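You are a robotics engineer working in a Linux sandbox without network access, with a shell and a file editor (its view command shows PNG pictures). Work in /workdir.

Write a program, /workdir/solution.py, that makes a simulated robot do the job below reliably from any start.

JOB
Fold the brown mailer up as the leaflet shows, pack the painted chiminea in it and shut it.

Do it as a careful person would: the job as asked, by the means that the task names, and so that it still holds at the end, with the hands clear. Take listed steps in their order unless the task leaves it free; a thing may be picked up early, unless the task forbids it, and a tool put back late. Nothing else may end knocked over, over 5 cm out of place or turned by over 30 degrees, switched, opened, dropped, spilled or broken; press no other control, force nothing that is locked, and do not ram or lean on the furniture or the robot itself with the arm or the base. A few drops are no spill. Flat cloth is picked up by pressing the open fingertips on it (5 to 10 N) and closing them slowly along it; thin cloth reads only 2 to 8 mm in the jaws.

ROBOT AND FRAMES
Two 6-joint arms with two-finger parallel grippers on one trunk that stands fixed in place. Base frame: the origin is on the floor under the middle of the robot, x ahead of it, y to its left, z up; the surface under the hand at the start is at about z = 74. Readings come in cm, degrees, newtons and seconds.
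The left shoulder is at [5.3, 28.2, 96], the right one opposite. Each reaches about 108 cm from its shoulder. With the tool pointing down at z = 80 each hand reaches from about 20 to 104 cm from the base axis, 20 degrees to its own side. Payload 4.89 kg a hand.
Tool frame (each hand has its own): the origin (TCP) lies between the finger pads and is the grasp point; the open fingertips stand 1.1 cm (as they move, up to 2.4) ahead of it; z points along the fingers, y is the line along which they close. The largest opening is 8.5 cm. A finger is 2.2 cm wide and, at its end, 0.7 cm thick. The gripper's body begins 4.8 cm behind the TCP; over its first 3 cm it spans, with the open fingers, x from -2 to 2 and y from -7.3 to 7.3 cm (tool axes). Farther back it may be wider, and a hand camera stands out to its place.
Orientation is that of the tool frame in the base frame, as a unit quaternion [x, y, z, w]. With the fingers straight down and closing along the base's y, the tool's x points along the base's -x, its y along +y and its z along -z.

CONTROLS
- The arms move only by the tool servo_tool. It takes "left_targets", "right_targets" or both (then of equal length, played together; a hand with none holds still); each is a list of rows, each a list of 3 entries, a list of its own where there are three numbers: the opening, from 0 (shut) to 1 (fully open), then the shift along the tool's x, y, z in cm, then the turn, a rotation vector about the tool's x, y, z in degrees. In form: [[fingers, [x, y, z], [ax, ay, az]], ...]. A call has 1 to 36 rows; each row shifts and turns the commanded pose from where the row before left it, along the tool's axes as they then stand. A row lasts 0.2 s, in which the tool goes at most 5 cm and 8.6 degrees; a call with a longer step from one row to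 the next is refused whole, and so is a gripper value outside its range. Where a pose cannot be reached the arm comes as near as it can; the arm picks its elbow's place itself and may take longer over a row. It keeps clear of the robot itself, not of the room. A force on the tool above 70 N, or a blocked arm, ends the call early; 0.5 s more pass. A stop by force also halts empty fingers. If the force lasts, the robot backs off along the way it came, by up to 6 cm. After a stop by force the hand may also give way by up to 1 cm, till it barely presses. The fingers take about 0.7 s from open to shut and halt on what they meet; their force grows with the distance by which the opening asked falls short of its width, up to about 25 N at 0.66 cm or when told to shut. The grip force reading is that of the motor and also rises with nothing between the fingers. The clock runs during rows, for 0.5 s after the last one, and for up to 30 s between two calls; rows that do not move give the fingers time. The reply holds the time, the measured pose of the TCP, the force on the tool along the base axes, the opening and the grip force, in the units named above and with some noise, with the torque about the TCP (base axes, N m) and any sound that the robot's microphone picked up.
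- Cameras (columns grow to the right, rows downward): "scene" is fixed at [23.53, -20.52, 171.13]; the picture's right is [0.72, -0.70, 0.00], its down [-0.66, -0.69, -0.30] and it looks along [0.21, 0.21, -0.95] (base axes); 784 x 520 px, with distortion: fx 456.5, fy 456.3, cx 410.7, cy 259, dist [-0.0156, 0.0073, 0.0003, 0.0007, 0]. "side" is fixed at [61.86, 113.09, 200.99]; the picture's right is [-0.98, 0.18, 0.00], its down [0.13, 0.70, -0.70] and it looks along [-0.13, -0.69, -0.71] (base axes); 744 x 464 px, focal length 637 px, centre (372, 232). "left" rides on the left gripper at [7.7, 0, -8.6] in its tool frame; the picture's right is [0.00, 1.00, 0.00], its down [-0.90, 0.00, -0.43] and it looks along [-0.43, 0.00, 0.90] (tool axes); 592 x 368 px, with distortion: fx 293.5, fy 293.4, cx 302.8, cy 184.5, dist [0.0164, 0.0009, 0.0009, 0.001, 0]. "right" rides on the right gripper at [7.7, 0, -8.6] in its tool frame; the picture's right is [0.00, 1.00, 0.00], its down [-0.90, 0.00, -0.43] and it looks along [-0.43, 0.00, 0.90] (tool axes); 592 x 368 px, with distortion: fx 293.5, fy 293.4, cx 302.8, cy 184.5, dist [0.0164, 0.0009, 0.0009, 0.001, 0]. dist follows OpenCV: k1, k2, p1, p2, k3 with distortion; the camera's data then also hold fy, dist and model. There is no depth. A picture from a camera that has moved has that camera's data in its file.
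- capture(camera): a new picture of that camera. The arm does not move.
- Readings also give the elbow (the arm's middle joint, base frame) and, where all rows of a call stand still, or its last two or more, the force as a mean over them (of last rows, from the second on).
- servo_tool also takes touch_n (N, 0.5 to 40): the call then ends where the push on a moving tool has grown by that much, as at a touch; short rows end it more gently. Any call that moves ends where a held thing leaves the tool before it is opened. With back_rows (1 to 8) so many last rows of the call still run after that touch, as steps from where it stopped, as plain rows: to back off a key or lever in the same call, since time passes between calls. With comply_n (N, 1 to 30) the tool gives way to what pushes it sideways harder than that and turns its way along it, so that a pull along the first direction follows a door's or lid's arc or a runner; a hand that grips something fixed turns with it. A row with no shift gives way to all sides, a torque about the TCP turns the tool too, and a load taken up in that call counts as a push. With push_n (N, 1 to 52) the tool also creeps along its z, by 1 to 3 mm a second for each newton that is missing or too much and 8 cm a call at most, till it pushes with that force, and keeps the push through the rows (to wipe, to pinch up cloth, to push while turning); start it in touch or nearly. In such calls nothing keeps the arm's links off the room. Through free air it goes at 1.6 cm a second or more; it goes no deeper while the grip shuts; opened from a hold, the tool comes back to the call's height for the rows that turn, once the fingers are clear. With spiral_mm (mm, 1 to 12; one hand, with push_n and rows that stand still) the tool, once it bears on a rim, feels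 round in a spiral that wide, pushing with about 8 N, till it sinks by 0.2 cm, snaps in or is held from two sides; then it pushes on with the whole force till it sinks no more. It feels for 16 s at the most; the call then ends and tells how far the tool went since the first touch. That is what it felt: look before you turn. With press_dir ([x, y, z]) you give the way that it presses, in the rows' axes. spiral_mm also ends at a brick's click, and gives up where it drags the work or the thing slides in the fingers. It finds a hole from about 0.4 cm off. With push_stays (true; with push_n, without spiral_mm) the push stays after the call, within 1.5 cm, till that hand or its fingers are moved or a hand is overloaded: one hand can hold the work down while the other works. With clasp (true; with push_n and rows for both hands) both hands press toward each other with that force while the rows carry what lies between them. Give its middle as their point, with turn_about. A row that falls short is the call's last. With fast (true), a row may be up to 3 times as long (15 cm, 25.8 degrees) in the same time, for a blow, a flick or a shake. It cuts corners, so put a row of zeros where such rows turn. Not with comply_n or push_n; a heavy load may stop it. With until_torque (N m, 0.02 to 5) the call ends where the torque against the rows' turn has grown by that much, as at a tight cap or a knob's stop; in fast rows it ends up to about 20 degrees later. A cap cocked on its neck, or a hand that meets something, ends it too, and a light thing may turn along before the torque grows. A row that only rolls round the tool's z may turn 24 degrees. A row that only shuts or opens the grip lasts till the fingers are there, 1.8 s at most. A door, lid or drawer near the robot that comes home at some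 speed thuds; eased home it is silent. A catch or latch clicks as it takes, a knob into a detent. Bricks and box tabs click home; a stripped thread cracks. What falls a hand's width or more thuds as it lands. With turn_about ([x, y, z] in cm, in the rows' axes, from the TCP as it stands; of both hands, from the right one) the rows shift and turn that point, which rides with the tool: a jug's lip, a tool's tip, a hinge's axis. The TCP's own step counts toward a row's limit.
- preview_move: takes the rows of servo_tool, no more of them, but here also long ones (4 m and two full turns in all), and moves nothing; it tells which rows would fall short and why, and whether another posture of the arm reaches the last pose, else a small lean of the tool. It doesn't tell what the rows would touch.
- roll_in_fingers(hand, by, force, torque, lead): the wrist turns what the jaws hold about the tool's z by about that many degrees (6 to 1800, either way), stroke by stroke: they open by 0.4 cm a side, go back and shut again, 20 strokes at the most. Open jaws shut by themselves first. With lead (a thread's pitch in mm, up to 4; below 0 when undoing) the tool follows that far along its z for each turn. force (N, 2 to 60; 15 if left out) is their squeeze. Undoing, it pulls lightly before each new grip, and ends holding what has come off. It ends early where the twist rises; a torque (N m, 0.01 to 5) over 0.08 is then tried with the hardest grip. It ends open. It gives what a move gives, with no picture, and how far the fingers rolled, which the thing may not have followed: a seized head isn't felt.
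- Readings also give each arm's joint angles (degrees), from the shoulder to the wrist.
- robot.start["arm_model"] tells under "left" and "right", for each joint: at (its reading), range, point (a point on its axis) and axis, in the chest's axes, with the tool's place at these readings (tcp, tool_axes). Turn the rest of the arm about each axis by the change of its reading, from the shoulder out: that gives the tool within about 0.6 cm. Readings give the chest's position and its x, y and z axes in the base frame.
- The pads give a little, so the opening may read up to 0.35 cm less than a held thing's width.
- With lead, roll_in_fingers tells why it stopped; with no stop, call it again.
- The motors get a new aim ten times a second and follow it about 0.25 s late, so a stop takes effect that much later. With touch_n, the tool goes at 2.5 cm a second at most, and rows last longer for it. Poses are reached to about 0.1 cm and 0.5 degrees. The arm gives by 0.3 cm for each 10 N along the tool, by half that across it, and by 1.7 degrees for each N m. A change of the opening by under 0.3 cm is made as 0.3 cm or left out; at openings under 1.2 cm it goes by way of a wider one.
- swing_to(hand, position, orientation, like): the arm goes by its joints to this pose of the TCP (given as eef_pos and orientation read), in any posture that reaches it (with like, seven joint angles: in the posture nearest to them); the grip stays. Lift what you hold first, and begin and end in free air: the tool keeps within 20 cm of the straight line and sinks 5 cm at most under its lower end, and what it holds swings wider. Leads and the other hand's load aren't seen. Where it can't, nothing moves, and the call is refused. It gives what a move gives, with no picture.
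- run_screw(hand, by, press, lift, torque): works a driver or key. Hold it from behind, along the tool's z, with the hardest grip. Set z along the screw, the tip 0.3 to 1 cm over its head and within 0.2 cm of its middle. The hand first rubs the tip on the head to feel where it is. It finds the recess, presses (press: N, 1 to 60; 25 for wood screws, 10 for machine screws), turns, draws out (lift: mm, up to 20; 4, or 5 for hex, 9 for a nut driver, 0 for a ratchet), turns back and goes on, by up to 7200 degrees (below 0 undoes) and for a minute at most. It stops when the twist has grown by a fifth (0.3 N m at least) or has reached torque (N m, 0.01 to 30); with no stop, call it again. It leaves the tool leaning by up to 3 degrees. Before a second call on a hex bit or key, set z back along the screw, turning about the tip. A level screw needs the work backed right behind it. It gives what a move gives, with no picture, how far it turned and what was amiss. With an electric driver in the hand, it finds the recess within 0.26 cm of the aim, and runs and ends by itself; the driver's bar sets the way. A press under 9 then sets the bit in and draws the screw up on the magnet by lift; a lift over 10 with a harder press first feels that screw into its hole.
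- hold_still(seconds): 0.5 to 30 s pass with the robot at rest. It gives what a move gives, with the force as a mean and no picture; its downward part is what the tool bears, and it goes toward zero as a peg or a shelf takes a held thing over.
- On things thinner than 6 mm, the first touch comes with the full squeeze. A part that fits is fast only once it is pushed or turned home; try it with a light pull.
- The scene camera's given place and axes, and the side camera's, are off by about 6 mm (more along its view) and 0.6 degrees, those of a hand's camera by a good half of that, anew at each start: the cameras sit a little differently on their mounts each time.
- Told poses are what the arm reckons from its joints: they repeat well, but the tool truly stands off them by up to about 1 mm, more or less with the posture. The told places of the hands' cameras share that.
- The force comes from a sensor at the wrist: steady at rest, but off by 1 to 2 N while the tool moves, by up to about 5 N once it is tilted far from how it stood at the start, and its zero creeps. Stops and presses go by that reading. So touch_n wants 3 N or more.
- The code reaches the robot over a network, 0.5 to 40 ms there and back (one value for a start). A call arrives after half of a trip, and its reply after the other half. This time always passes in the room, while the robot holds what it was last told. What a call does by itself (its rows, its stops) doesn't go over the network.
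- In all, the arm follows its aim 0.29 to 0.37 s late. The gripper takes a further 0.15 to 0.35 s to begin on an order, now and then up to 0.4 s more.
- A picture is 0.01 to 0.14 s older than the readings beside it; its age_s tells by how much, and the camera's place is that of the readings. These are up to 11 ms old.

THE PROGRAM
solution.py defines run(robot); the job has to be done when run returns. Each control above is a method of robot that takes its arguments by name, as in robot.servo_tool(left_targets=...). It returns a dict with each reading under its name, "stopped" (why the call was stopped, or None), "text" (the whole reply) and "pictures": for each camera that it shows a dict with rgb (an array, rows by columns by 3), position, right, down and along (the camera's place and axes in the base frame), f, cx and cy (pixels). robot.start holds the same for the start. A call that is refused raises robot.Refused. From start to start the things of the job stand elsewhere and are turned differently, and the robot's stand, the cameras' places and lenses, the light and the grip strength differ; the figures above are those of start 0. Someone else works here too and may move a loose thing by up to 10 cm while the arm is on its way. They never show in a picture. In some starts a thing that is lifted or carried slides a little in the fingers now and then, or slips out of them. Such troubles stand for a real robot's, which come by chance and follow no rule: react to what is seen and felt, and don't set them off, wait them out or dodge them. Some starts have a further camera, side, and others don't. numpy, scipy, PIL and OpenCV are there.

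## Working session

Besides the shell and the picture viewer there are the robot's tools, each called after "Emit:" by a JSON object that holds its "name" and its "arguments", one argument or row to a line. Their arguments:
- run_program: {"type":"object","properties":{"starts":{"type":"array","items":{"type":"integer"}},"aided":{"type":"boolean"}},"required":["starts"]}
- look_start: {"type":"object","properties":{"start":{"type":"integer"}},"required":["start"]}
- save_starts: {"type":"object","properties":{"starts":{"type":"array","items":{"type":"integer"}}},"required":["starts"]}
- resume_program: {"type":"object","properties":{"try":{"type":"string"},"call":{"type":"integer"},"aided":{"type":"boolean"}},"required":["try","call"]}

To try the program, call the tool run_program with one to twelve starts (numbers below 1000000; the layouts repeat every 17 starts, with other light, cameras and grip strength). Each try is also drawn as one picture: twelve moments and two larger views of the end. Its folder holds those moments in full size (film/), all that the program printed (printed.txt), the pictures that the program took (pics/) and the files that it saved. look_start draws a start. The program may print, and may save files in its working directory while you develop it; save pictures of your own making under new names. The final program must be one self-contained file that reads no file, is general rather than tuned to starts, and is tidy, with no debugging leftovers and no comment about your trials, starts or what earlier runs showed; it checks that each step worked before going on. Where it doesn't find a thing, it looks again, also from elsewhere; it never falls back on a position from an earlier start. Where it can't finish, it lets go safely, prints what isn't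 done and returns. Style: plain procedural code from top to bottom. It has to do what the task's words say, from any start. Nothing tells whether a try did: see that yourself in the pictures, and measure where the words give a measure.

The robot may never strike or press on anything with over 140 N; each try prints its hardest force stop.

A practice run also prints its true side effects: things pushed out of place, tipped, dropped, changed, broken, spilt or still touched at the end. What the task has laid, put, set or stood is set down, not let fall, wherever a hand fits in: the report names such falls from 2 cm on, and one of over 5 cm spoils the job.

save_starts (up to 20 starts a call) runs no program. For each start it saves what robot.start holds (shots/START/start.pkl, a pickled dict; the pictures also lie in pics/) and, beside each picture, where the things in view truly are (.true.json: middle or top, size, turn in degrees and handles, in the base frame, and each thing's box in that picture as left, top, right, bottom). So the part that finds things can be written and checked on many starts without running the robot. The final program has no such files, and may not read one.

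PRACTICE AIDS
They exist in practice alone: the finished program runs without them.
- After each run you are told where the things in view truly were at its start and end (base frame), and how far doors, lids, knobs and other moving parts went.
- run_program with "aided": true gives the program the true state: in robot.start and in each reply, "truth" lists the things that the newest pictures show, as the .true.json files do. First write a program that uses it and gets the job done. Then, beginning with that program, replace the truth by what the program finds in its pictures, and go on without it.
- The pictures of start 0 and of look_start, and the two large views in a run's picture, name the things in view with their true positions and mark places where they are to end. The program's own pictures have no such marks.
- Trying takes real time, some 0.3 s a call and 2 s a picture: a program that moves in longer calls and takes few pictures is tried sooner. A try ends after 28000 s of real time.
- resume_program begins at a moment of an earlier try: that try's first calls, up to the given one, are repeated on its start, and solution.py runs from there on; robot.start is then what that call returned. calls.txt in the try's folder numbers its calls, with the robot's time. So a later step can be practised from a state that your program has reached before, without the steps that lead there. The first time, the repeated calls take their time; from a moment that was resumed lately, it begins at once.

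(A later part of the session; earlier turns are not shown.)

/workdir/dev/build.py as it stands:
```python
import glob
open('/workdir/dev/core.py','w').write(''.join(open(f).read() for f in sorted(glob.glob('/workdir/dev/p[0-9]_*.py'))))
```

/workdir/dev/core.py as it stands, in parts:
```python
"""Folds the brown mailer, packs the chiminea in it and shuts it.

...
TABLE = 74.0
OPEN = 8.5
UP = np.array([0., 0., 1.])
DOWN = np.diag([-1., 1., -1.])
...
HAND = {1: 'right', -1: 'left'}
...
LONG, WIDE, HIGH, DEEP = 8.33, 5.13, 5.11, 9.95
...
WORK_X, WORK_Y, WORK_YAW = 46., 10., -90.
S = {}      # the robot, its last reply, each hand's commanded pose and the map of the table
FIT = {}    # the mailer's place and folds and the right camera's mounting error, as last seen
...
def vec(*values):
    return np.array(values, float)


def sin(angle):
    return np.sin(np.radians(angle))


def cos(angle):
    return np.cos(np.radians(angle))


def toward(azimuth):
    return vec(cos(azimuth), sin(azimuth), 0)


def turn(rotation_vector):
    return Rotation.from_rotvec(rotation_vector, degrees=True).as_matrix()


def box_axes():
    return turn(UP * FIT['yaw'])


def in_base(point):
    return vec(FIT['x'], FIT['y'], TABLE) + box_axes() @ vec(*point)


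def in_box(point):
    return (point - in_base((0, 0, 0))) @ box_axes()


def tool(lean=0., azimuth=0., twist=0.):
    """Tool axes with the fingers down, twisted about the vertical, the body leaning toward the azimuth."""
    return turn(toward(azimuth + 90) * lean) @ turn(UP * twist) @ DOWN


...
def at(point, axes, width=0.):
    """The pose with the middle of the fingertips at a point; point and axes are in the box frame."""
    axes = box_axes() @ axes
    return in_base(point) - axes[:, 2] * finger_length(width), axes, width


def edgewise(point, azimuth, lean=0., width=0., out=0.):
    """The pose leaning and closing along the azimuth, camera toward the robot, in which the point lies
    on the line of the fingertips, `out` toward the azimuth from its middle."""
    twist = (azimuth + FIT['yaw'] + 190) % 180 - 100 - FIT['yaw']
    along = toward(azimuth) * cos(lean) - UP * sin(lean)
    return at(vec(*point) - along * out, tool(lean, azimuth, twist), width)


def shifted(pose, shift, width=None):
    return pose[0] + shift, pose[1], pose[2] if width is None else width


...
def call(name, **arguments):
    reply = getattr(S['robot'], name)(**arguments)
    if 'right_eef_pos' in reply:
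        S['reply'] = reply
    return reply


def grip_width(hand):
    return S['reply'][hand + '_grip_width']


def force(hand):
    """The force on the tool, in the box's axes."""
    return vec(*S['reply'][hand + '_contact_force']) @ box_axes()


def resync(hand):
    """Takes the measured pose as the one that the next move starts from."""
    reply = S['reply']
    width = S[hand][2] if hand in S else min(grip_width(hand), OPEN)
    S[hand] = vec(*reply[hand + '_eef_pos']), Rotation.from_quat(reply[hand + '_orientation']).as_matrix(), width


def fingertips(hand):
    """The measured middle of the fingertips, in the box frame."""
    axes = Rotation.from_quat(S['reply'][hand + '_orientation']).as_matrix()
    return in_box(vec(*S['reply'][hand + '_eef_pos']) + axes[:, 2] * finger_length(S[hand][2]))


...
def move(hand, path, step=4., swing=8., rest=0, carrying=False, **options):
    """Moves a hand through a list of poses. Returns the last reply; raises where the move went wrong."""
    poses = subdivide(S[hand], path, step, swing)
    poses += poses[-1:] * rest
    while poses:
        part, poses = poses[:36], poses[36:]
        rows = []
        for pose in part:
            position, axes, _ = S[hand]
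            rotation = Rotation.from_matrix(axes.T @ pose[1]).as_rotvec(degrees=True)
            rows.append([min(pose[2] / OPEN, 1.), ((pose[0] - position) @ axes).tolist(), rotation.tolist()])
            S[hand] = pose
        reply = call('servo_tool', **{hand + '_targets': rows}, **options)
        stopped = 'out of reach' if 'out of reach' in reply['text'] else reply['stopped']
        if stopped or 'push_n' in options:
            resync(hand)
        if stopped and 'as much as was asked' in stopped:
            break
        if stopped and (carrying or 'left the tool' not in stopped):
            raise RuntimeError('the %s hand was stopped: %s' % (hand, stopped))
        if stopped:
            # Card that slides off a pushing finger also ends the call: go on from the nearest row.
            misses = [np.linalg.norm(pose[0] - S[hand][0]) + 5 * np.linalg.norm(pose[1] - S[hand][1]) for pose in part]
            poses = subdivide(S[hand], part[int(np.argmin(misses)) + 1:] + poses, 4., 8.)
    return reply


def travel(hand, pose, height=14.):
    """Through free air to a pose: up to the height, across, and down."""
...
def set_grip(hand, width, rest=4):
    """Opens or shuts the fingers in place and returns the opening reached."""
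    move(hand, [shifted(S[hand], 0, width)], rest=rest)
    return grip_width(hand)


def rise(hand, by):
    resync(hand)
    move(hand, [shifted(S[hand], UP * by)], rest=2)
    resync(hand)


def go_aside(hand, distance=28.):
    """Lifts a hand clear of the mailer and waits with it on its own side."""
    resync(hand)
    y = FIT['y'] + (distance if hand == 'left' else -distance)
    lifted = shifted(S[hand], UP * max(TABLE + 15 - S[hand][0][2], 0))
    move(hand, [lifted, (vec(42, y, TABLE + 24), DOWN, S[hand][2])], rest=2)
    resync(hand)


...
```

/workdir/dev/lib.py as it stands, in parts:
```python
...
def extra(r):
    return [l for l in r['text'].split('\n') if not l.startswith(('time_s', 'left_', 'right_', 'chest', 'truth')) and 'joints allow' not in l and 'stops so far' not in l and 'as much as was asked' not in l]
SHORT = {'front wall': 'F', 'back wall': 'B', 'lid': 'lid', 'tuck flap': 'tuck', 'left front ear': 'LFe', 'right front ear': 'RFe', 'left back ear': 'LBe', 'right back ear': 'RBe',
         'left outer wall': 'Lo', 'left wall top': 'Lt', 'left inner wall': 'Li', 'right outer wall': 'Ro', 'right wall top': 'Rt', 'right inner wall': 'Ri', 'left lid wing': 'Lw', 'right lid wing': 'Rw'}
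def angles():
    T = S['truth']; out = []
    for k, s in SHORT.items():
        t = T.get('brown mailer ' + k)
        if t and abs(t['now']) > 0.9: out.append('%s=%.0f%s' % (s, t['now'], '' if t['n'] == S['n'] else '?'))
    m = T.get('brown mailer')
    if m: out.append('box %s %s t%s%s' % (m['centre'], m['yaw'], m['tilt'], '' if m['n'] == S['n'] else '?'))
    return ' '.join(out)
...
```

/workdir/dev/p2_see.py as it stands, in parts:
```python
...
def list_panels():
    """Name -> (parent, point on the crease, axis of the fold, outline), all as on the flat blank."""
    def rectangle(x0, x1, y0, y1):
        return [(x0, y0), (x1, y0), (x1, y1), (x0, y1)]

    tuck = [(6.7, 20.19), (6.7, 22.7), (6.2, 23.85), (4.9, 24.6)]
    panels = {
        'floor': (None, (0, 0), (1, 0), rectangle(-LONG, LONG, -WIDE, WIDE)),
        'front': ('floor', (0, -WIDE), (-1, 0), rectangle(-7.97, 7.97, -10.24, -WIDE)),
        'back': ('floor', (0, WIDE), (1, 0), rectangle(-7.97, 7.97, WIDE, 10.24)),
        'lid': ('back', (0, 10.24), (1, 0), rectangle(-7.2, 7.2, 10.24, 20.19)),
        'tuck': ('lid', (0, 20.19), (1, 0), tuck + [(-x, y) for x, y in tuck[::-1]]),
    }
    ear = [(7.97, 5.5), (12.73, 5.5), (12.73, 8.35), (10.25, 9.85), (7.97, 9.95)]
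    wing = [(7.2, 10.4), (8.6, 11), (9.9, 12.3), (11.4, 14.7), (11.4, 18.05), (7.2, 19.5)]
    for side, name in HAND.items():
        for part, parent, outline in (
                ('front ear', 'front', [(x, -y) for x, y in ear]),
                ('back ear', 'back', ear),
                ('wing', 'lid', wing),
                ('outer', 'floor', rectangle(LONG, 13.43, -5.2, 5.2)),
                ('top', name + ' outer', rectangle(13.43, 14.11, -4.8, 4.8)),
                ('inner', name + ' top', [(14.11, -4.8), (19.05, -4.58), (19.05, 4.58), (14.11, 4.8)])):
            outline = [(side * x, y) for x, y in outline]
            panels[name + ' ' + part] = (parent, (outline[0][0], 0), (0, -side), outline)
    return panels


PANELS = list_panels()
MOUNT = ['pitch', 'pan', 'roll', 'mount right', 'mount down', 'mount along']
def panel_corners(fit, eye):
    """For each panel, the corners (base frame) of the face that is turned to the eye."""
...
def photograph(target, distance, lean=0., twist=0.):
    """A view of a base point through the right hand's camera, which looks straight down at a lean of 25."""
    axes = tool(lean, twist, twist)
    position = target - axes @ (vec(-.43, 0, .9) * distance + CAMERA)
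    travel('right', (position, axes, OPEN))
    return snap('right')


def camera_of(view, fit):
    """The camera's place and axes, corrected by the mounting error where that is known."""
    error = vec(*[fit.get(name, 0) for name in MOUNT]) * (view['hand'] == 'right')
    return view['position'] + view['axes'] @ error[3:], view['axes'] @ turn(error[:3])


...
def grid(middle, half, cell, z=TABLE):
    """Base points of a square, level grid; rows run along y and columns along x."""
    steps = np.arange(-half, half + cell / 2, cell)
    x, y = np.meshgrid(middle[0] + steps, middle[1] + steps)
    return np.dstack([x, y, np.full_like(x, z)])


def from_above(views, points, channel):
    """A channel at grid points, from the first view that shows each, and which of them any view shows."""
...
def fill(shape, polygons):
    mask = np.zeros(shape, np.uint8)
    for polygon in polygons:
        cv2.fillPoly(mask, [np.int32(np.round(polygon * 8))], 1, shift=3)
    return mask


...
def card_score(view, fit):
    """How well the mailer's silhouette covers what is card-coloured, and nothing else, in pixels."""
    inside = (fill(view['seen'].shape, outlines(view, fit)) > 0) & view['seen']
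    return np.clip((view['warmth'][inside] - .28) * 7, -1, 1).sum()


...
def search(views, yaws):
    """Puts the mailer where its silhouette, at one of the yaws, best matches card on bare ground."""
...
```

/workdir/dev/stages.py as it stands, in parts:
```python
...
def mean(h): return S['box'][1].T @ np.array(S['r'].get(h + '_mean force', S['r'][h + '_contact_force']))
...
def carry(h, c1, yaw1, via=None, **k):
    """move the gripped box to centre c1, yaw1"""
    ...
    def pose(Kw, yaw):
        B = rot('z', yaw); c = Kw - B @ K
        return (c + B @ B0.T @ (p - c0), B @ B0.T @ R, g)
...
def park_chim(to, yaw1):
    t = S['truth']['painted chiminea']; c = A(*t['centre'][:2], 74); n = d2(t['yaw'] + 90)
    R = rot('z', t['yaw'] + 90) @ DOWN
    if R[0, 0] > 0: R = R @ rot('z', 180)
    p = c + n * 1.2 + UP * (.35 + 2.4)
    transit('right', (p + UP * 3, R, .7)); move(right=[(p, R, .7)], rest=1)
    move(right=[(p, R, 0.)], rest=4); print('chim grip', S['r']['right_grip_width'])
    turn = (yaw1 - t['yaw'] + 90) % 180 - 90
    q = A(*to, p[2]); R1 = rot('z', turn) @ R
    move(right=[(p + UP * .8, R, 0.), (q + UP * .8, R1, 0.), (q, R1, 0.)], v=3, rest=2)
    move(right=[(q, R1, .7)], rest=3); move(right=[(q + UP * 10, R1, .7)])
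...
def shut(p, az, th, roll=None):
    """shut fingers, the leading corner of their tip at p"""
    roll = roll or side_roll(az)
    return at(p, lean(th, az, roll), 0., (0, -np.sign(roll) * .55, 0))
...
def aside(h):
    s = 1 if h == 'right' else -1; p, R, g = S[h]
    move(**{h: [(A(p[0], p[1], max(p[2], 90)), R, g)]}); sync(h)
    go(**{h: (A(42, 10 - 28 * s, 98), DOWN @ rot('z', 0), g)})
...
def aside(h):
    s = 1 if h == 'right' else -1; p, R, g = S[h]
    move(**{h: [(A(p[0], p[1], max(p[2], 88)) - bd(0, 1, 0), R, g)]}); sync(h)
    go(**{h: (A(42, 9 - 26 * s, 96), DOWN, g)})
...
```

```bash
cd /workdir; python - <<'E'
p='dev/p1_base.py'; s=open(p).read()
s=s.replace('''    """The force on the tool, in the box's axes."""
    return vec(*S['reply'][hand + '_contact_force']) @ box_axes()''','''    """The force on the tool, in the box's axes."""
    reply = S['reply']
    return vec(*reply.get(hand + '_mean force', reply[hand + '_contact_force'])) @ box_axes()''')
s=s.replace('''        S['reply'] = reply
    return reply
''','''        S['reply'] = reply
    if 'click' in reply['text']:
        S['clicked'] = True
    return reply
''')
s=s[:s.index('def go_aside')]+'''def go_aside(hand):
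    """Lifts a hand clear of the mailer and waits with it on its own side."""
    resync(hand)
    place = vec(42, FIT['y'] + (36 if hand == 'left' else -30), TABLE + 24)
    if np.linalg.norm(S[hand][0] - place) > 3:
        lifted = shifted(S[hand], UP * max(TABLE + 15 - S[hand][0][2], 0))
        move(hand, [lifted, (place, DOWN, S[hand][2])], rest=2)
        resync(hand)


def feel_for(hand, pose, step=.25, newtons=5):
    """Moves slowly toward a pose and tells whether something was touched on the way."""
    return bool(move(hand, [pose], step, touch_n=newtons)['stopped'])


def hold_down(hand, pose, newtons):
    """Sets shut fingertips on the card at this pose and leaves them pressing it to the table."""
    travel(hand, shifted(pose, UP * 6.5))
    if feel_for(hand, shifted(pose, UP * 1.2), .5, 6) or not feel_for(hand, shifted(pose, -UP * .4), .15, 3):
        raise RuntimeError('the %s hand did not meet the card where it was seen' % hand)
    move(hand, [S[hand]], rest=6, push_n=newtons, push_stays=True, press_dir=(-UP @ pose[1]).tolist())


def free_hands():
    """Lets go of whatever card the hands hold or press, and takes them aside."""
    for hand in sorted(HAND.values(), key=lambda name: -S[name][0][2]):
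        for _ in range(2):
            try:
                resync(hand)
                if fingertips(hand)[2] < 21:
                    if grip_width(hand) > .15:
                        set_grip(hand, min(grip_width(hand) + 1.5, OPEN))
                    back = shifted(S[hand], UP - 5 * S[hand][1][:, 2])
                    move(hand, [back, shifted(back, UP * max(TABLE + 23 - back[0][2], 0))], 2., rest=2)
                go_aside(hand)
                break
            except (RuntimeError, S['robot'].Refused) as error:
                print(error)
'''
open(p,'w').write(s)
p='dev/p2_see.py'; s=open(p).read()
s+='''

def try_folds(views, names):
    """Turns each named fold to where the silhouette fits, if that is clearly better than where it stands."""
    for name in list(names) * 2:
        angles = np.append(FIT[name], np.arange(-50, 121, 10))
        scores = vec(*[sum(card_score(view, {**FIT, name: angle}) for view in views) for angle in angles])
        FIT[name] = angles[np.argmax(scores - 40 * (angles != FIT[name]) - abs(angles - FIT[name]) / 2)]


def views_of_mailer(distance=43):
    """Two views of the mailer, from its left and from its right."""
    go_aside('left')
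    middle = in_base((0, -1, 0))
    return [photograph(middle, distance, 0, twist) for twist in (-80, 80)]


def inspect(expected):
    """Brings FIT up to date from new pictures, given the folds that the last step should have left."""
    FIT.update(expected)
    before = dict(FIT)
    for distance in (43, 50):
        views = views_of_mailer(distance)
        if FIT['lid'] > 60:
            views.append(photograph(in_base((0, 0, 3)), 36, -25, 80))
        results = []
        for moved in (False, True):
            FIT.update(before)
            if moved:
                search(views[1::-1], FIT['yaw'] + np.arange(-45, 46, 5))
            refine(views, {})
            try_folds(views, expected)
            loose = {name: 1 if name in S['locked'] else 6 for name in PANELS if FIT[name] or name in expected}
            results.append((refine(views, loose), dict(FIT)))
            if results[-1][0] > .8:
                break
        share, fit = max(results, key=lambda result: result[0])
        FIT.update(fit)
        if share > .5:
            return
    raise RuntimeError('the mailer is not seen clearly')


# ---------------------------------------------------------------- the table and the chiminea

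def views_of_table(shift=0.):
    spots = ((WORK_X + 4, WORK_Y, 15), (WORK_X + 22, WORK_Y, 0), (WORK_X + 6, WORK_Y - 32, 15))
    return [photograph(vec(x - shift, y + shift, TABLE), 52, lean) for x, y, lean in spots]


def survey():
    """Finds the flat blank, learns the right camera's mounting error from it, and maps the table."""
    for shift in (0, 6, -4):
        FIT.update(dict.fromkeys(MOUNT, 0.))
        go_aside('left')
        views = views_of_table(shift)
        search(views, range(-180, 180, 5))
        if refine(views, {}) > .4 and refine(views + views_of_mailer(38), dict.fromkeys(MOUNT, .35)) > .7:
            map_table(views)
            return views
    raise RuntimeError('the flat mailer is not found')


def map_table(views):
    """Notes where the table is bare, apart from the mailer and the chiminea, and how deep it is free."""
    cell = .5
    points = grid((WORK_X + 10, WORK_Y - 15), 45, cell)
    for view in views:
        level = cv2.GaussianBlur(np.log(view['light']), (0, 0), 1)
        contrast = np.hypot(cv2.Sobel(level, -1, 1, 0), cv2.Sobel(level, -1, 0, 1)) / 8
        view['marked'] = cv2.dilate(np.uint8((contrast > .035) | (abs(cv2.blur(view['warmth'], (5, 5))) > .2)), None)
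    marked, known = from_above(views, points, 'marked')
    own = [face[:, :2] for face in panel_corners(FIT, views[0]['position'])]
    chiminea = find_chiminea(views)
    if chiminea:
        own.append(vec(*[chiminea[0] + 5 * toward(angle) for angle in range(0, 360, 30)])[:, :2])
    own = cv2.dilate(fill(known.shape, [(polygon - points[0, 0, :2]) / cell for polygon in own]), np.ones((9, 9))) > 0
    _, labels, sizes, _ = cv2.connectedComponentsWithStats(np.uint8((marked > .5) & ~own))
    things = (labels > 0) & (sizes[labels, cv2.CC_STAT_AREA] > 40)
    S['points'] = points
    S['room'] = cv2.distanceTransform(np.uint8(~things & (known | own)), cv2.DIST_L2, 5) * cell
    behind = things & (points[..., 0] > WORK_X) & (abs(points[..., 1] - WORK_Y) < 7)
    S['back edge'] = points[behind, 0].min(initial=WORK_X + 40)


def find_chiminea(views):
    """The middle of the blue patch that is most like the lying chiminea and the azimuth of its neck, or None."""
    found = []
    for view in views:
        eye, axes = camera_of(view, FIT)
        blue = np.uint8(view['warmth'] < -.35)
        for contour in cv2.findContours(blue, cv2.RETR_EXTERNAL, cv2.CHAIN_APPROX_NONE)[0]:
            rays = np.insert(contour[:, 0], 2, 1, axis=1) @ np.linalg.inv(view['lens']).T @ axes.T
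            outline = eye + rays * (TABLE + 1.5 - eye[2]) / rays[:, 2:]
            moments = cv2.moments(np.float32(outline[:, :2]))
            if not 15 < moments['m00'] < 60:
                continue
            centroid = vec(moments['m10'], moments['m01'], 0) / moments['m00']
            azimuth = np.degrees(np.arctan2(2 * moments['mu11'], moments['mu20'] - moments['mu02'])) / 2
            local = (outline - centroid) @ turn(UP * azimuth)
            low, high = local.min(axis=0), local.max(axis=0)
            middle = centroid + toward(azimuth) * (low[0] + high[0]) / 2 + UP * TABLE
            unlike = np.linalg.norm((high - low)[:2] - (8.1, 5.4)) + abs(moments['m00'] - 30) / 10
            found.append((unlike, middle, azimuth + 180 * (low[0] + high[0] < 0)))
    unlike, middle, neck = min(found, key=lambda patch: patch[0], default=(9, None, None))
    return (middle, neck) if unlike < 3.5 else None
'''
open(p,'w').write(s)
E
cat > dev/p3_fold.py <<'E'


# ---------------------------------------------------------------- moving the chiminea

def see_chiminea():
    """A close look where the chiminea was last seen; failing that, a look over the table first."""
    for shift in (None, 0, 6, -4):
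        if shift is not None:
            S['chiminea'] = find_chiminea(views_of_table(shift))
        for _ in range(2):
            if S['chiminea']:
                last = S['chiminea'][0]
                S['chiminea'] = find_chiminea([photograph(last, 36, 10)])
                if S['chiminea'] and np.linalg.norm(S['chiminea'][0] - last) < 4:
                    return S['chiminea']
    raise RuntimeError('the chiminea is not found')


def pick_chiminea():
    """Grips the chiminea across the foot of its neck and lifts it a little. Returns the way from its middle
    on the ground to the TCP, in tool axes."""
    middle, neck = see_chiminea()
    inside = all(abs(in_box(middle)[:2]) < (LONG, WIDE))
    axes = tool(twist=(neck + 70) % 180 - 70)
    grasp = middle + toward(neck) * 1.6 + UP * (2.95 + .28 * inside), axes, 5.1
    travel('right', shifted(grasp, UP * (7 if inside else 4)))
    if feel_for('right', grasp, .5, 6):
        raise RuntimeError('the fingers met something over the chiminea')
    if not 2 < set_grip('right', 0) < 4.6:
        raise RuntimeError('the chiminea is not in the fingers')
    S['picked at'] = S['right']
    return (grasp[0] - middle - UP * .28 * inside) @ axes


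def carry_chiminea(path, place):
    """Carries the chiminea along the path and lowers it to the place. It is let go only where it stands."""
    move('right', path + [shifted(place, UP * 1.2)], 3., rest=2, carrying=True)
    if grip_width('right') < 1.5:
        raise RuntimeError('the chiminea slipped out of the fingers')
    feel_for('right', shifted(place, -UP * .4), .15, 4)
    set_grip('right', grip_width('right') + .9)
    rise('right', 3)


def move_chiminea(carry):
    """Picks the chiminea up and hands it to the carrying step; if that fails, sets down what is still held."""
    offset = pick_chiminea()
    try:
        carry(offset)
    except RuntimeError:
        resync('right')
        if grip_width('right') > 1.5 and S['right'][2] == 0:
            travel('right', shifted(S['picked at'], UP * 3), 12)
            feel_for('right', shifted(S['picked at'], -UP * .4), .2, 4)
        raise


def is_out_of_the_way(points):
    """Which base points lie clear of the blank's way to the work place, and of the hands that fold it there."""
    corners = [in_base((0, 4.1, 0)), vec(lid_station() + 4.1, WORK_Y, TABLE), vec(WORK_X + 4.1, WORK_Y, TABLE)]
    way = np.vstack([np.linspace(corners[i], corners[i + 1], 8) for i in (0, 1)])
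    clear = np.linalg.norm(points[..., None, :] - way, axis=-1).min(axis=-1) > 26
    return clear & ((abs(points[..., 0] - WORK_X) > 8) | (points[..., 1] < WORK_Y - 42))


def carry_aside(offset):
    points, room = S['points'], S['room']
    score = np.minimum(room, 11) - .08 * np.linalg.norm(points - S['chiminea'][0], axis=-1)
    usable = (room > 5.5) & (points[..., 1] < WORK_Y) & (cv2.erode(np.uint8(is_out_of_the_way(points)), np.ones((5, 5))) > 0)
    if not usable.any():
        raise RuntimeError('there is no room to lay the chiminea aside')
    spot = points[usable][np.argmax(score[usable])]
    axes = S['right'][1]
    carry_chiminea([shifted(S['right'], UP * 1.2)], (spot + axes @ offset, axes, 0.))
    S['chiminea'] = spot, S['chiminea'][1]


def carry_into_mailer(offset):
    """Low over the table to the mailer's right side, over the wall and down onto the middle of its floor."""
    axes = box_axes() @ tool(twist=180)

    def holding(x, y, z):
        return in_base((x, y, z)) + axes @ offset, axes, 0.

    path = [shifted(S['right'], UP * 1.2)]
    if abs(in_box(S['right'][0])[0]) > LONG or abs(in_box(S['right'][0])[1]) > WIDE:
        path += [holding(16, -1.5, 1.2), holding(16, -1.5, 7.5), holding(0, -1.5, 7.5), holding(0, -.6, 2.5)]
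    carry_chiminea(path, holding(0, -.6, .28))
    move('right', [shifted(S['right'], box_axes() @ vec(0, -1.2, 6))], 2.)
    S['chiminea'] = in_base((0, -.6, 0)), S['chiminea'][1]


def is_packed():
    """Whether the chiminea lies on the floor, clear of where the wings and the tuck flap come down."""
    middle, neck = see_chiminea()
    neck -= FIT['yaw']
    extent = 4 * abs(toward(neck)[:2]) + 2.3 * abs(toward(neck + 90)[:2])
    return all(abs(in_box(middle)[:2]) + extent < (6.8, 4.5))


# ---------------------------------------------------------------- raising the front wall, the back wall and the lid

def turn_up(hand, edge, azimuth, length, last, width=OPEN, lean=3):
    """Raises a flat panel to the angle `last`. One finger's pad, pressed to the table and against the cut edge,
    draws the edge up by friction; the first stroke leaves a gap under it and the second folds it."""
    out = toward(azimuth)

    def pad(u, z):
        return edgewise(vec(*edge, 0) + out * u + UP * z, azimuth, lean, width, width / 2)

    travel(hand, pad(.9, 1.2))
    unloaded = force(hand)
    if not feel_for(hand, pad(.9, -.5), .15, 3):
        raise RuntimeError('the table is not felt beside the card')
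    ground = fingertips(hand)[2] - width / 2 * sin(lean)
    strokes = 0
    for _ in range(6):
        u, push = .55, 0
        move(hand, [pad(.9, ground), pad(u, ground - .08)])
        for _ in range(9):
            u -= np.clip((7 - push) / 25, .08, .25)
            move(hand, [pad(u, ground - .08)], rest=3)
            push = (force(hand) - unloaded) @ out
            if push > 5.8:
                break
        top = 45 if strokes else 36
        angles = np.linspace(0, top, top // 5 + 1)[1:]
        radii = length - np.minimum(angles, 30) / 150
        move(hand, [pad(u - length + r * cos(a), ground + r * sin(a)) for r, a in zip(radii, angles)])
        strokes += np.linalg.norm(force(hand) - unloaded) > 2
        if strokes == 2:
            move(hand, [pad(length * (cos(a) - 1) + .1, ground + .7 * length) for a in np.linspace(55, last, 6)], rest=2)
            return
        height = ground + length * sin(top)
        move(hand, [pad(u + .3, height), pad(u + 1.2, height), pad(.9, ground + .3)], rest=2)
    raise RuntimeError('the edge of the card did not come up')


def wall_point(x, end, angle, radius, out=.14):
    """A point on the outer face of the front wall (end -1) or the back wall (end 1), folded by the angle."""
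    return vec(x, end * (WIDE + radius * cos(angle) + out * sin(angle)), .14 + radius * sin(angle) - out * cos(angle))


def pusher(point, azimuth, lean):
    """Shut fingers that push away from the azimuth, their leading corner at the point."""
    return edgewise(point, azimuth, lean, 0., -.55)


def overfold(hand, x, end):
    """Presses a wall nearly flat onto the floor and keeps it there, so that it springs back to upright."""
    for angle in range(150, 200, 6):
        move(hand, [pusher(wall_point(x, end, angle, 4.5), 90 * end, 18)], rest=2)
        push = np.linalg.norm(force(hand))
        if push > 42 or (push > 12 and fingertips(hand)[2] < 1.73):
            break
    call('hold_still', seconds=10)


def front_side():
    """The side of the hand that best reaches the front wall."""
    return -1 if cos(FIT['yaw']) < -.42 else 1


def fold_front_wall():
    side = front_side()
    hand, holder, x = HAND[side], HAND[-side], 3 * side
    go_aside(hand)
    hold_down(holder, edgewise((-1.5 * side, .7, .28), 90, 50), 26)
    if FIT['front'] < 25:
        turn_up(hand, (x, -WIDE - HIGH), -90, HIGH, 75)
        move(hand, [edgewise((x, -10.2, z), -90, 3, OPEN, OPEN / 2) for z in (4, 7)])
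    travel(hand, pusher((x, -10.4, 7), -90, 5), 7)
    arc = [pusher(wall_point(x, -1, angle, 4.5), -90, 18) for angle in range(90, 141, 10)]
    move(hand, [pusher((x, y, z), -90, lean) for y, z, lean in ((-10.4, 1.2, 5), (-9.4, 1.6, 5), (-7.6, 2.9, 10))] + arc)
    overfold(hand, x, -1)
    move(hand, arc[::-1] + [pusher((x, -6.5, 4.2), -90, 12), pusher((x, -6.5, 7), -90, 3)])
    go_aside(hand)
    go_aside(holder)


def lid_station():
    """How far out the mailer may lie while its lid is still flat, with room for a hand behind it."""
    return min(WORK_X, S['back edge'] - 27.5)


def slide_mailer(x):
    """Takes the mailer by its front wall, slides it to the work place at this x and turns it square."""
    side = front_side()
    hand = HAND[side]
    go_aside(HAND[-side])
    grasp = edgewise((2.6 * side, -WIDE, 1.6), -90, 0, 3.4)
    travel(hand, shifted(grasp, UP * 5.4))
    if feel_for(hand, grasp, .5, 6) or not .12 < set_grip(hand, 0) < .6:
        raise RuntimeError('the front wall is not in the fingers')
    position, axes, _ = S[hand]
    pivot, goal = in_base((0, 4.1, 0)), vec(x, WORK_Y, TABLE) + toward(WORK_YAW + 90) * 4.1
    total = (WORK_YAW - FIT['yaw'] + 180) % 360 - 180
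    turns = [turn(UP * angle) for angle in np.linspace(0, total, int(abs(total) / 7) + 2)]
    try:
        move(hand, [(goal + each @ (position - pivot), each @ axes, 0.) for each in turns], 2.5, 7., 2, carrying=True)
    finally:
        turned = S[hand][1] @ axes.T
        FIT['x'], FIT['y'], _ = S[hand][0] + turned @ (in_base((0, 0, 0)) - position)
        FIT['yaw'] = (FIT['yaw'] + np.degrees(np.arctan2(turned[1, 0], turned[0, 0])) + 180) % 360 - 180
    set_grip(hand, 3.4, 3)
    rise(hand, 9)


def lies_at(x):
    return np.hypot(FIT['x'] - x, FIT['y'] - WORK_Y) < 1 and abs(FIT['yaw'] - WORK_YAW) < 3


def fold_back_wall():
    """The tuck flap, turned up, is the handle by which the lid and the back wall are drawn over."""
    x = -2

    def handle(angle, width=0.):
        crease = wall_point(x, 1, angle, np.interp(angle, (0, 20), (15.06, 14.85)), 0)
        return edgewise(crease + UP * 1.8, 90, 0, width)

    start = max(FIT['back'], 0)
    if start < 10:
        hold_down('right', edgewise((2.5, 12.3, .28), -90, 50), 26)
        turn_up('left', (x, 24.6), 90, 4.41, 90)
        closing = [edgewise((x, 20.79 - w / 2, 1.9), 90, 0, w) for w in (8.5, 8.5, 7.2, 6, 4.7, 3.4, 2.1)]
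        move('left', closing + [edgewise((x, 20.19, 1.9), 90, 0, 2.1)], rest=2)
        set_grip('left', 0)
        rise('right', 8)
    hold_down('right', at((12.7, -2, .28), tool(20, -90, 90)), 26)
    if 10 <= start < 60:
        travel('left', shifted(handle(start, 6), UP * 5), 22)
        move('left', [handle(start, 6)], 1.)
        set_grip('left', 0)
    if start < 60:
        if not .12 < grip_width('left') < .6:
            raise RuntimeError('the tuck flap is not in the fingers')
        move('left', [handle(angle) for angle in np.arange(125, start + 2, -5)[::-1]], carrying=True)
        call('hold_still', seconds=8)
        move('left', [handle(angle) for angle in range(115, 74, -10)] + [handle(75, 4.2)] * 4)
        move('left', [edgewise((x, 9, 21), 90, 0, 4.2), edgewise((x, 18, 21), 90)], rest=2)
    else:
        travel('left', edgewise((x, 18, 21), 90), 22)
    x = 3
    leans = {60: 40, 75: 40, 90: 38, 100: 33, 110: 27, 120: 22, 130: 18, 140: 18}
    arc = [pusher(wall_point(x, 1, angle, 4.5), 90, lean) for angle, lean in leans.items()]
    move('left', [pusher((x, 18, 16), 90, 20), pusher((x, 13, 7), 90, 35)] + arc)
    overfold('left', x, 1)
    away = [pusher((x, y, z), 90, lean) for y, z, lean in ((12, 6, 35), (19, 12, 15), (19, 22, 3))]
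    move('left', arc[:1:-1] + away, 2.5)
    go_aside('left')
    resync('right')
    move('right', [shifted(S['right'], box_axes() @ vec(3, -3, 14))], rest=2)


# ---------------------------------------------------------------- ears and side walls

def hold_floor(side):
    """The other hand presses on the floor, leaning away from the side that is worked on."""
    go_aside(HAND[side])
    azimuth = 90 + 90 * side
    hold_down(HAND[-side], at((-1.5 * side, -1.3, .28), tool(25, azimuth, azimuth + 180)), 20)


def sweep(side, end, crease, radius, z, lean, veer):
    """Poses of shut fingers that swing a flap inward about its upright crease at the given corner."""
    poses = []
    for angle in np.linspace(0, 168, 13):
        gap = 1.1 * abs(cos(angle)) + .45 * sin(angle) + .05
        x, y = crease + radius * cos(angle) + gap * sin(angle), WIDE - radius * sin(angle) + gap * cos(angle)
        azimuth = 90 - 90 * side - side * np.interp(angle, (110, 168), (0, veer))
        poses.append(edgewise((side * x, end * y, z), azimuth, lean))
    return poses


def fold_ear(side, end):
    hand, azimuth = HAND[side], 90 - 90 * side
    hold_floor(side)
    travel(hand, edgewise((side * 17, end * 11.5, 4.5), azimuth, 48), 12)
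    behind = [edgewise((side * x, end * y, z), azimuth, 48) for x, y, z in ((15, 11.5, 2.5), (10.9, 11.5, 1), (10.9, 7.5, 1))]
    move(hand, behind + sweep(side, end, 7.97, 3.6, 1., 48, 12 if end > 0 else 0), rest=2)
    call('hold_still', seconds=2)
    move(hand, [shifted(S[hand], box_axes() @ vec(side * x, -end * y, z)) for x, y, z in ((0, 1.2, 2), (2, 2, 7.5))], rest=2)
    go_aside(hand)
    go_aside(HAND[-side])


def roll_side_wall(side):
    """Raises the side flap, and rolls its top and inner wall over the ears, down into the box."""
    hand, azimuth = HAND[side], 90 - 90 * side

    def inner(x, z, width, lean):
        return edgewise((side * x, 0, z), azimuth, lean, width, -width / 2)

    if sum(FIT[hand + part] for part in (' outer', ' top', ' inner')) < 28:
        turn_up(hand, (19.35 * side, 0), azimuth, 5.5, 80, 6.4, 4)
        move(hand, [edgewise((side * x, 0, z), azimuth, 4, 6.4, 3.2) for x, z in ((20, 4), (26, 7))], rest=2)
    else:
        travel(hand, inner(23, 9, 0, 10))
    move(hand, [inner(23, 4, 0, 30), inner(21.5, .7, 0, 42)], rest=2)
    under = ((9.4, 6, 42, 0), (8.6, 12, 42, 0), (8.3, 22, 40, 0), (8.2, 32, 35, 0), (8.2, 42, 30, 1),
             (8.2, 52, 25, 2), (8.2, 62, 20, 3), (8.2, 72, 15, 4), (8.2, 84, 10, 4.8))
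    move(hand, [inner(LONG + radius * cos(angle) + .55 * cos(lean), .14 + radius * sin(angle) - .55 * sin(lean), width, lean)
                for radius, angle, lean, width in under], 1.)
    path = [inner(x, z, 4.8, 10) for x, z in ((7.5, 8.4), (6, 8.1), (4.9, 7.2), (4.3, 6.3), (4, 5.45))]
    for angle in np.linspace(10, 79, 12):
        x, z = 7.65 - 3.65 * cos(angle) - .14 * sin(angle), 5.24 - 3.65 * sin(angle) + .14 * cos(angle)
        path.append(inner(x, z, np.interp(angle, (10, 40), (8.75, 8.6)) - x, np.interp(angle, (20, 60), (10, 0))))
    move(hand, path, 2.)


def fold_side_wall(side):
    """Rolls the side in; then, with the fingers astride it, the palm presses its top till the tab clicks home."""
    hand = HAND[side]

    def astride(y, z, lean, width):
        return at((side * (8.55 - np.clip(width, 1.1, 1.8) / 2), y, z), tool(lean, -90, 90), width)

    hold_floor(side)
    S['clicked'] = False
    if is_rolled_in(side):
        travel(hand, astride(0, 7, 0, 2.6))
    else:
        roll_side_wall(side)
    move(hand, [astride(0, 1.9, 0, 1.8), astride(1.5, 2.3, 25, 1.8), astride(3.4, 2.5, 50, 1.8)], 1., 5.)
    move(hand, [astride(3.4, 1.95, 50, 1.8)], .5, rest=2)
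    move(hand, [astride(3.4, 1.95, 50, 1.3), astride(3.4, 1.95, 50, .55)], rest=5)
    if grip_width(hand) < .7:
        raise RuntimeError('the inner wall is not between the fingers')
    for z in np.arange(1.2, -1, -.3):
        move(hand, [astride(3.4, z, 50, .55)], rest=2)
        if S['clicked'] or force(hand)[2] > 50:
            break
    if S['clicked']:
        S['locked'] |= {hand + ' outer', hand + ' top', hand + ' inner', 'front', 'back'}
    move(hand, [astride(3.4, .6, 50, 1.3)], rest=4)
    move(hand, [astride(3.4, 2.6, 50, 1.3), astride(3.4, 2.6, 50, 2.5)], rest=2)
    move(hand, [astride(1, 8, 30, 2.5)], rest=2)
    go_aside(hand)
    go_aside(HAND[-side])


def is_rolled_in(side):
    return all(FIT[HAND[side] + part] > 75 for part in (' outer', ' top', ' inner'))


# ---------------------------------------------------------------- the lid

def lid_lean():
    """How far the lid leans back from upright."""
    return 90 - FIT['back'] - FIT['lid']


def lid_grip(side, lean, along, width, tuck=0., beyond=0.):
    """Fingers from above astride the lid that leans back by `lean`, their tips `along` it from its crease
    and `beyond` that along the tuck flap, which is folded by `tuck`."""
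    def upward(angle):
        return vec(0, sin(angle), cos(angle))

    point = vec(2.5 * side, WIDE, HIGH + .14) + upward(lean) * along + upward(lean - tuck) * beyond
    return at(point, tool(lean - tuck, 90, 90 + 90 * side), width)


def take_lid(side, along):
    """Pinches the tuck flap from above, the fingertips this far from the lid's crease."""
    hand, lean = HAND[side], lid_lean()
    travel(hand, lid_grip(side, lean - 4, 17, 5), 24)
    move(hand, [lid_grip(side, lean, 14, 5), lid_grip(side, lean, along, 4)], 2.5, rest=1)
    if not .12 < set_grip(hand, 0) < .7:
        raise RuntimeError('the lid is not in the fingers')


def fold_wing(side):
    """The other hand holds the lid upright while this one swings the wing in."""
    hand, holder, azimuth, lean = HAND[side], HAND[-side], 90 - 90 * side, lid_lean()

    def finger(x, y, z):
        return edgewise((side * x, y, z), azimuth, 65)

    go_aside(hand)
    take_lid(-side, 8.2)
    move(holder, [lid_grip(-side, angle, 8.2, 0) for angle in np.linspace(lean, 0, 5)[1:]], rest=2, carrying=True)
    travel(hand, finger(18, 5, 14.2), 18)
    move(hand, [finger(15, 7.5, 12.2), finger(10.5, 7.3, 11.2)] + sweep(side, 1, 7.2, 3.3, 11.2, 65, 10), 2., rest=2)
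    call('hold_still', seconds=2)
    move(hand, [finger(4.5, 1, 11.2), finger(5, -1.5, 11.2), finger(14, -2, 14.2)], 2., rest=2)
    go_aside(hand)
    move(holder, [lid_grip(-side, angle, 8.2, 0) for angle in np.linspace(0, .8 * lean, 5)[1:]], rest=1)
    set_grip(holder, 3)
    move(holder, [lid_grip(-side, .8 * lean, 17, 3)], 2.5, rest=1)
    rise(holder, 3)


def hold_left_wall():
    hold_down('left', edgewise((-7.75, -1, HIGH + .28), 180, 40), 14)


def fold_tuck_flap():
    def on_tuck(lean, tuck, width=0., beyond=1.7):
        return lid_grip(1, lean, DEEP, width, tuck, beyond)

    go_aside('right')
    hold_left_wall()
    take_lid(1, DEEP + 1.7)
    lean = lid_lean()
    move('right', [on_tuck(np.interp(tuck, (0, 60), (lean, 25)), tuck) for tuck in np.linspace(0, 105, 15)[1:]], swing=6., rest=4)
    back = [on_tuck(15, tuck) for tuck in np.linspace(105, 55, 7)[1:]]
    move('right', back + [on_tuck(15, 55, 3)] * 4 + [on_tuck(15, 55, 3, 7)], swing=6., rest=2)
    move('right', [shifted(S['right'], box_axes() @ vec(0, -2, 7))], rest=2)
    go_aside('left')


def straddle(lid, tuck, lean=None, width=None, gap=0., reach=2.6):
    """One fingertip on the lid, which is `lid` degrees from shut, and the other on the tuck flap, folded by `tuck`."""
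    def forward(angle):
        return vec(0, -cos(angle), sin(angle))

    def outward(angle):
        return vec(0, sin(angle), cos(angle))

    crease = vec(0, WIDE, HIGH + .14) + forward(lid) * DEEP
    rear = crease - forward(lid) * 3.5 + outward(lid) * (.14 + gap)
    span = crease + forward(lid - tuck) * reach + outward(lid - tuck) * .14 - rear
    lean = np.degrees(np.arctan2(span[2], -span[1])) if lean is None else lean
    width = np.linalg.norm(span) if width is None else width
    return at(rear + forward(lean) * width / 2, tool(lean, 90, 180), width)


def shut_lid():
    """The rear finger brings the lid down while the front one curls the tuck flap in behind the front wall."""
    go_aside('right')
    hold_left_wall()
    first = max(90 + lid_lean(), 100)
    leaning = ((first, 10, 2), (first, 10, .6), (95, 12, 0), (85, 16, 0), (75, 22, 0), (65, 28, 0), (54, 34, 0))
    path = [straddle(lid, 55, lean, 8.2, gap) for lid, lean, gap in leaning]
    travel('right', shifted(path[0], UP * 11))
    move('right', path, 2.5, rest=1)
    move('right', [straddle(54, 55, 34, 5.8)], rest=4)
    for lid, tuck in ((52, 55), (48, 66), (44, 78), (40, 90), (36, 100), (33, 110), (30, 118), (26, 118), (22, 118), (19, 115)):
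        move('right', [straddle(lid, tuck)], 1., 4., 2)
    for lid, lean, width in ((19, -25, 5.5), (15, -15, 6.5), (10, -8, 6.5), (5, -3, 6.5), (0, 0, 6.5), (-3, 0, 6.5)):
        move('right', [straddle(lid, 90, lean, width)], 1., 4., 3)
        if lid > 0 and force('right')[2] > 12:
            raise RuntimeError('the lid does not go down freely')
    call('hold_still', seconds=15)
    move('right', [shifted(S['right'], UP * 8)], 1., rest=2)
    go_aside('right')
    go_aside('left')


# ---------------------------------------------------------------- the job

def until_done(what, done, step, *arguments, expected=None):
    """Does a step and looks at the result, again if need be, until it is done."""
    for _ in range(4):
        if done():
            return
        try:
            step(*arguments)
        except RuntimeError as error:
            print('While trying to %s: %s' % (what, error))
            free_hands()
        if expected is not None:
            inspect(expected)
    if not done():
        raise RuntimeError('could not ' + what)


def bring_to(x):
    until_done('slide the mailer into place', lambda: lies_at(x), slide_mailer, x, expected={})


def fold_ears(end, station):
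    for side, hand in HAND.items():
        name = hand + (' back ear' if end > 0 else ' front ear')
        bring_to(station)
        until_done('fold the ' + name, lambda: FIT[name] > 60, fold_ear, side, end, expected={name: 90})


def clear_the_way():
    S['chiminea'] = find_chiminea(survey())
    until_done('lay the chiminea aside', lambda: is_out_of_the_way(see_chiminea()[0]), move_chiminea, carry_aside)
    inspect({})


def raise_walls():
    until_done('fold the front wall', lambda: FIT['front'] > 85, fold_front_wall,
               expected={'front': 95, 'left front ear': -45, 'right front ear': -45})
    bring_to(lid_station())
    until_done('fold the back wall', lambda: FIT['back'] > 85, fold_back_wall,
               expected={'back': 95, 'lid': -20, 'tuck': 5, 'left back ear': -45, 'right back ear': -45})


def fold_all_ears():
    fold_ears(1, min(WORK_X, S['back edge'] - 19))
    fold_ears(-1, WORK_X)


def fold_side_walls():
    for side, hand in HAND.items():
        bring_to(WORK_X)
        until_done('lock the %s wall' % hand, lambda: is_rolled_in(side) and hand + ' inner' in S['locked'],
                   fold_side_wall, side, expected={hand + ' outer': 89, hand + ' top': 91, hand + ' inner': 88})


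def pack_chiminea():
    until_done('pack the chiminea', is_packed, move_chiminea, carry_into_mailer, expected={})


def fold_lid_flaps():
    for side, hand in HAND.items():
        until_done('fold the %s wing' % hand, lambda: FIT[hand + ' wing'] > 70, fold_wing, side,
                   expected={'lid': -15, hand + ' wing': 93})
    until_done('fold the tuck flap', lambda: FIT['tuck'] > 35, fold_tuck_flap, expected={'lid': -15, 'tuck': 54})


def shut_mailer():
    until_done('shut the lid', lambda: FIT['lid'] > 84, shut_lid, expected={'lid': 90, 'tuck': 88})


STEPS = (('find the mailer and make room for it', clear_the_way),
         ('raise the front and back walls', raise_walls),
         ('fold the ears in', fold_all_ears),
         ('roll the side walls in', fold_side_walls),
         ('pack the chiminea', pack_chiminea),
         ('fold the wings and the tuck flap', fold_lid_flaps),
         ('shut the lid', shut_mailer))


def begin(robot):
    S.clear()
    S.update(robot=robot, reply=robot.start, locked=set())
    FIT.update(dict.fromkeys([*PANELS, *MOUNT], 0.), x=WORK_X, y=WORK_Y, yaw=WORK_YAW)
    for hand in HAND.values():
        resync(hand)


def run(robot):
    begin(robot)
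    for number, (_, step) in enumerate(STEPS):
        try:
            step()
        except (RuntimeError, robot.Refused) as error:
            print('Stopped: %s. Not done: %s.' % (error, '; '.join(what for what, _ in STEPS[number:])))
            break
    else:
        print('The mailer is folded, packed and shut.')
    free_hands()
E
cat > dev/harness.py <<'E'
import sys, os, pickle, re, time, numpy as np
sys.path.insert(0, '/workdir/dev')
import core
from core import *
np.set_printoptions(precision=2, suppress=True, linewidth=200)
H = {'n': 0, 'truth': {}, 'fmax': 0}
NAMES = {'front': 'front wall', 'back': 'back wall', 'lid': 'lid', 'tuck': 'tuck flap'}
for h in ('left', 'right'):
    NAMES.update({h + ' front ear': h + ' front ear', h + ' back ear': h + ' back ear', h + ' wing': h + ' lid wing', h + ' outer': h + ' outer wall', h + ' top': h + ' wall top', h + ' inner': h + ' inner wall'})
def short(n): return ''.join(w[0] for w in n.split()).title() if ' ' in n else n[0].upper()
def log(*a): open('dev.txt', 'a').write(' '.join(map(str, a)) + '\n')
def note(r):
    for t in r.get('truth', []) or []:
        old = H['truth'].get(t['name']); t = dict(t); t['n'] = H['n']; H['truth'][t['name']] = t
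        if old and 'size' in t and 'centre' in t:
            d = np.linalg.norm(np.subtract(t['centre'], old['centre']))
            if d > 1: log('   moved', H['n'], t['name'], old['centre'], '->', t['centre'], t.get('yaw'), t.get('tilt'))
_call = core.call
def call(name, **k):
    H['n'] += 1
    r = _call(name, **k); note(r)
    f = sys._getframe(1); st = []
    while f and len(st) < 4: st.append('%s:%d' % (f.f_code.co_name, f.f_lineno)); f = f.f_back
    ex = [l for l in r['text'].split('\n') if l.strip() and not l.startswith(('time_s', 'left_', 'right_', 'chest', 'truth')) and 'joints allow' not in l and 'stops so far' not in l and 'as much as was asked' not in l]
    if ex and name != 'capture': log('   #%d' % H['n'], st[1:3], *ex)
    hs = [h for h in ('left', 'right') if h + '_targets' in k]
    line = '#%d t=%.0f %s %s' % (H['n'], r.get('time_s', 0), name, ' '.join(st[1:]))
    if name != 'capture':
        for h in ('left', 'right'):
            line += ' |%s%s %s F%s w%.2f' % ('*' if h in hs else '', h[0], fingertips(h), force(h).round(1), grip_width(h))
        H['fmax'] = max(H['fmax'], *[np.linalg.norm(force(h)) for h in ('left', 'right')])
    T = H['truth']
    line += ' | ' + ' '.join('%s=%.0f' % (short(n), T['brown mailer ' + m]['now']) for n, m in NAMES.items() if 'brown mailer ' + m in T and abs(T['brown mailer ' + m]['now']) > 1.5 and T['brown mailer ' + m]['n'] == H['n'])
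    m = T.get('brown mailer')
    if m and m['n'] == H['n']: line += ' box %s %s t%s' % (in_box(vec(*m['centre']))[:2].round(1), round(m['yaw'] - FIT['yaw']), m['tilt'])
    open('log.txt', 'a').write(line + ' ' + str(r.get('stopped') or '')[:50] + '\n')
    return r
core.call = call
def true_pose():
    T = H['truth']; m = T.get('brown mailer')
    if not m: return None
    P, Q = [(0, 0)], [m['centre'][:2]]
    for n in ('left outer', 'right outer', 'left inner', 'right inner', 'left top', 'right top', 'lid', 'tuck'):
        t = T.get('brown mailer ' + NAMES[n])
        if t and t['n'] >= m['n'] - 2 and abs(t['pivot'][2] - 74.14) < .12:
            P.append(PANELS[n][1]); Q.append(t['pivot'][:2])
    P, Q = np.array(P, float), np.array(Q, float); yaw = m['yaw']
    if len(P) > 3:
        p, q = P - P.mean(0), Q - Q.mean(0); yaw = np.degrees(np.arctan2((p[:, 0] * q[:, 1] - p[:, 1] * q[:, 0]).sum(), (p * q).sum()))
    return vec(*(Q - P @ turn(UP * yaw)[:2, :2].T).mean(0), TABLE), yaw
_refine = core.refine
def refine(v, s):
    H['share'] = _refine(v, s); return H['share']
core.refine = refine
def report(tag):
    T = H['truth']; tp = true_pose()
    e = 'err %s %.1f' % (in_box(tp[0])[:2], tp[1] - FIT['yaw']) if tp else ''
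    fo = ' '.join('%s=%.0f/%s' % (short(n), FIT[n], '%.0f' % T['brown mailer ' + m]['now'] if 'brown mailer ' + m in T else '?') for n, m in NAMES.items() if FIT[n] and (not T or 'brown mailer ' + m not in T or abs(T['brown mailer ' + m]['now'] - FIT[n]) > 2.5 or n in ('front', 'back', 'lid') or n in H.get('exp', ())))
    log(H['n'], 't=%.0f' % S['reply']['time_s'], tag, '(%.1f %.1f %.1f) sh%.2f' % (FIT['x'], FIT['y'], FIT['yaw'], H['share']), e, fo, 'Fmax %.0f' % H['fmax']); H['fmax'] = 0
def save():
    pickle.dump(({k: v for k, v in S.items() if k != 'robot'}, FIT, H), open('ck_%d.pkl' % H['n'], 'wb'))
def load(robot, run, n):
    s, f, h = pickle.load(open('/workdir/runs/%s/ck_%d.pkl' % (run, n), 'rb'))
    S.update(s); FIT.update(f); H.update(h); S['robot'] = robot; S['reply'] = robot.start
_inspect = core.inspect
def inspect(e):
    H['exp'] = list(e); pickle.dump((dict(FIT), e, set(S['locked'])), open('pre_%d.pkl' % H['n'], 'wb'))
    try: _inspect(e)
    finally: report(sys._getframe(1).f_locals.get('what', 'inspect')); save()
core.inspect = inspect
_survey = core.survey
def survey():
    v = _survey(); report('survey'); log('   mount', vec(*[FIT[k] for k in MOUNT]), 'back edge', S['back edge'])
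    cv2.imwrite('room.png', np.uint8(np.clip(S['room'] * 20, 0, 200) + 50 * is_out_of_the_way(S['points']))); return v
core.survey = survey
_see = core.see_chiminea
def see_chiminea():
    m, neck = _see(); t = H['truth'].get('painted chiminea')
    log('   chim', H['n'], m[:2], round(neck), *(('err', (vec(*t['centre']) - m)[:2], round((t['yaw'] + 90 - neck + 180) % 360 - 180), 'tilt', t['tilt']) if t else ()))
    return m, neck
core.see_chiminea = see_chiminea
def dprint(*a): log('>>', H['n'], *a); print(*a)
core.print = dprint
def steps(first=0, last=99):
    try:
        for what, step in STEPS[first:last]: step()
        core.free_hands()
    except RuntimeError as e:
        dprint('FAILED', e)
E
python dev/build.py; cat > solution.py <<'E'
import sys; sys.path.insert(0,'/workdir/dev')
import harness as h
def run(robot):
    h.note(robot.start); h.begin(robot); h.steps()
E
python -c "
import sys; sys.path.insert(0,'dev'); import harness"
```

```text
(no output)
```

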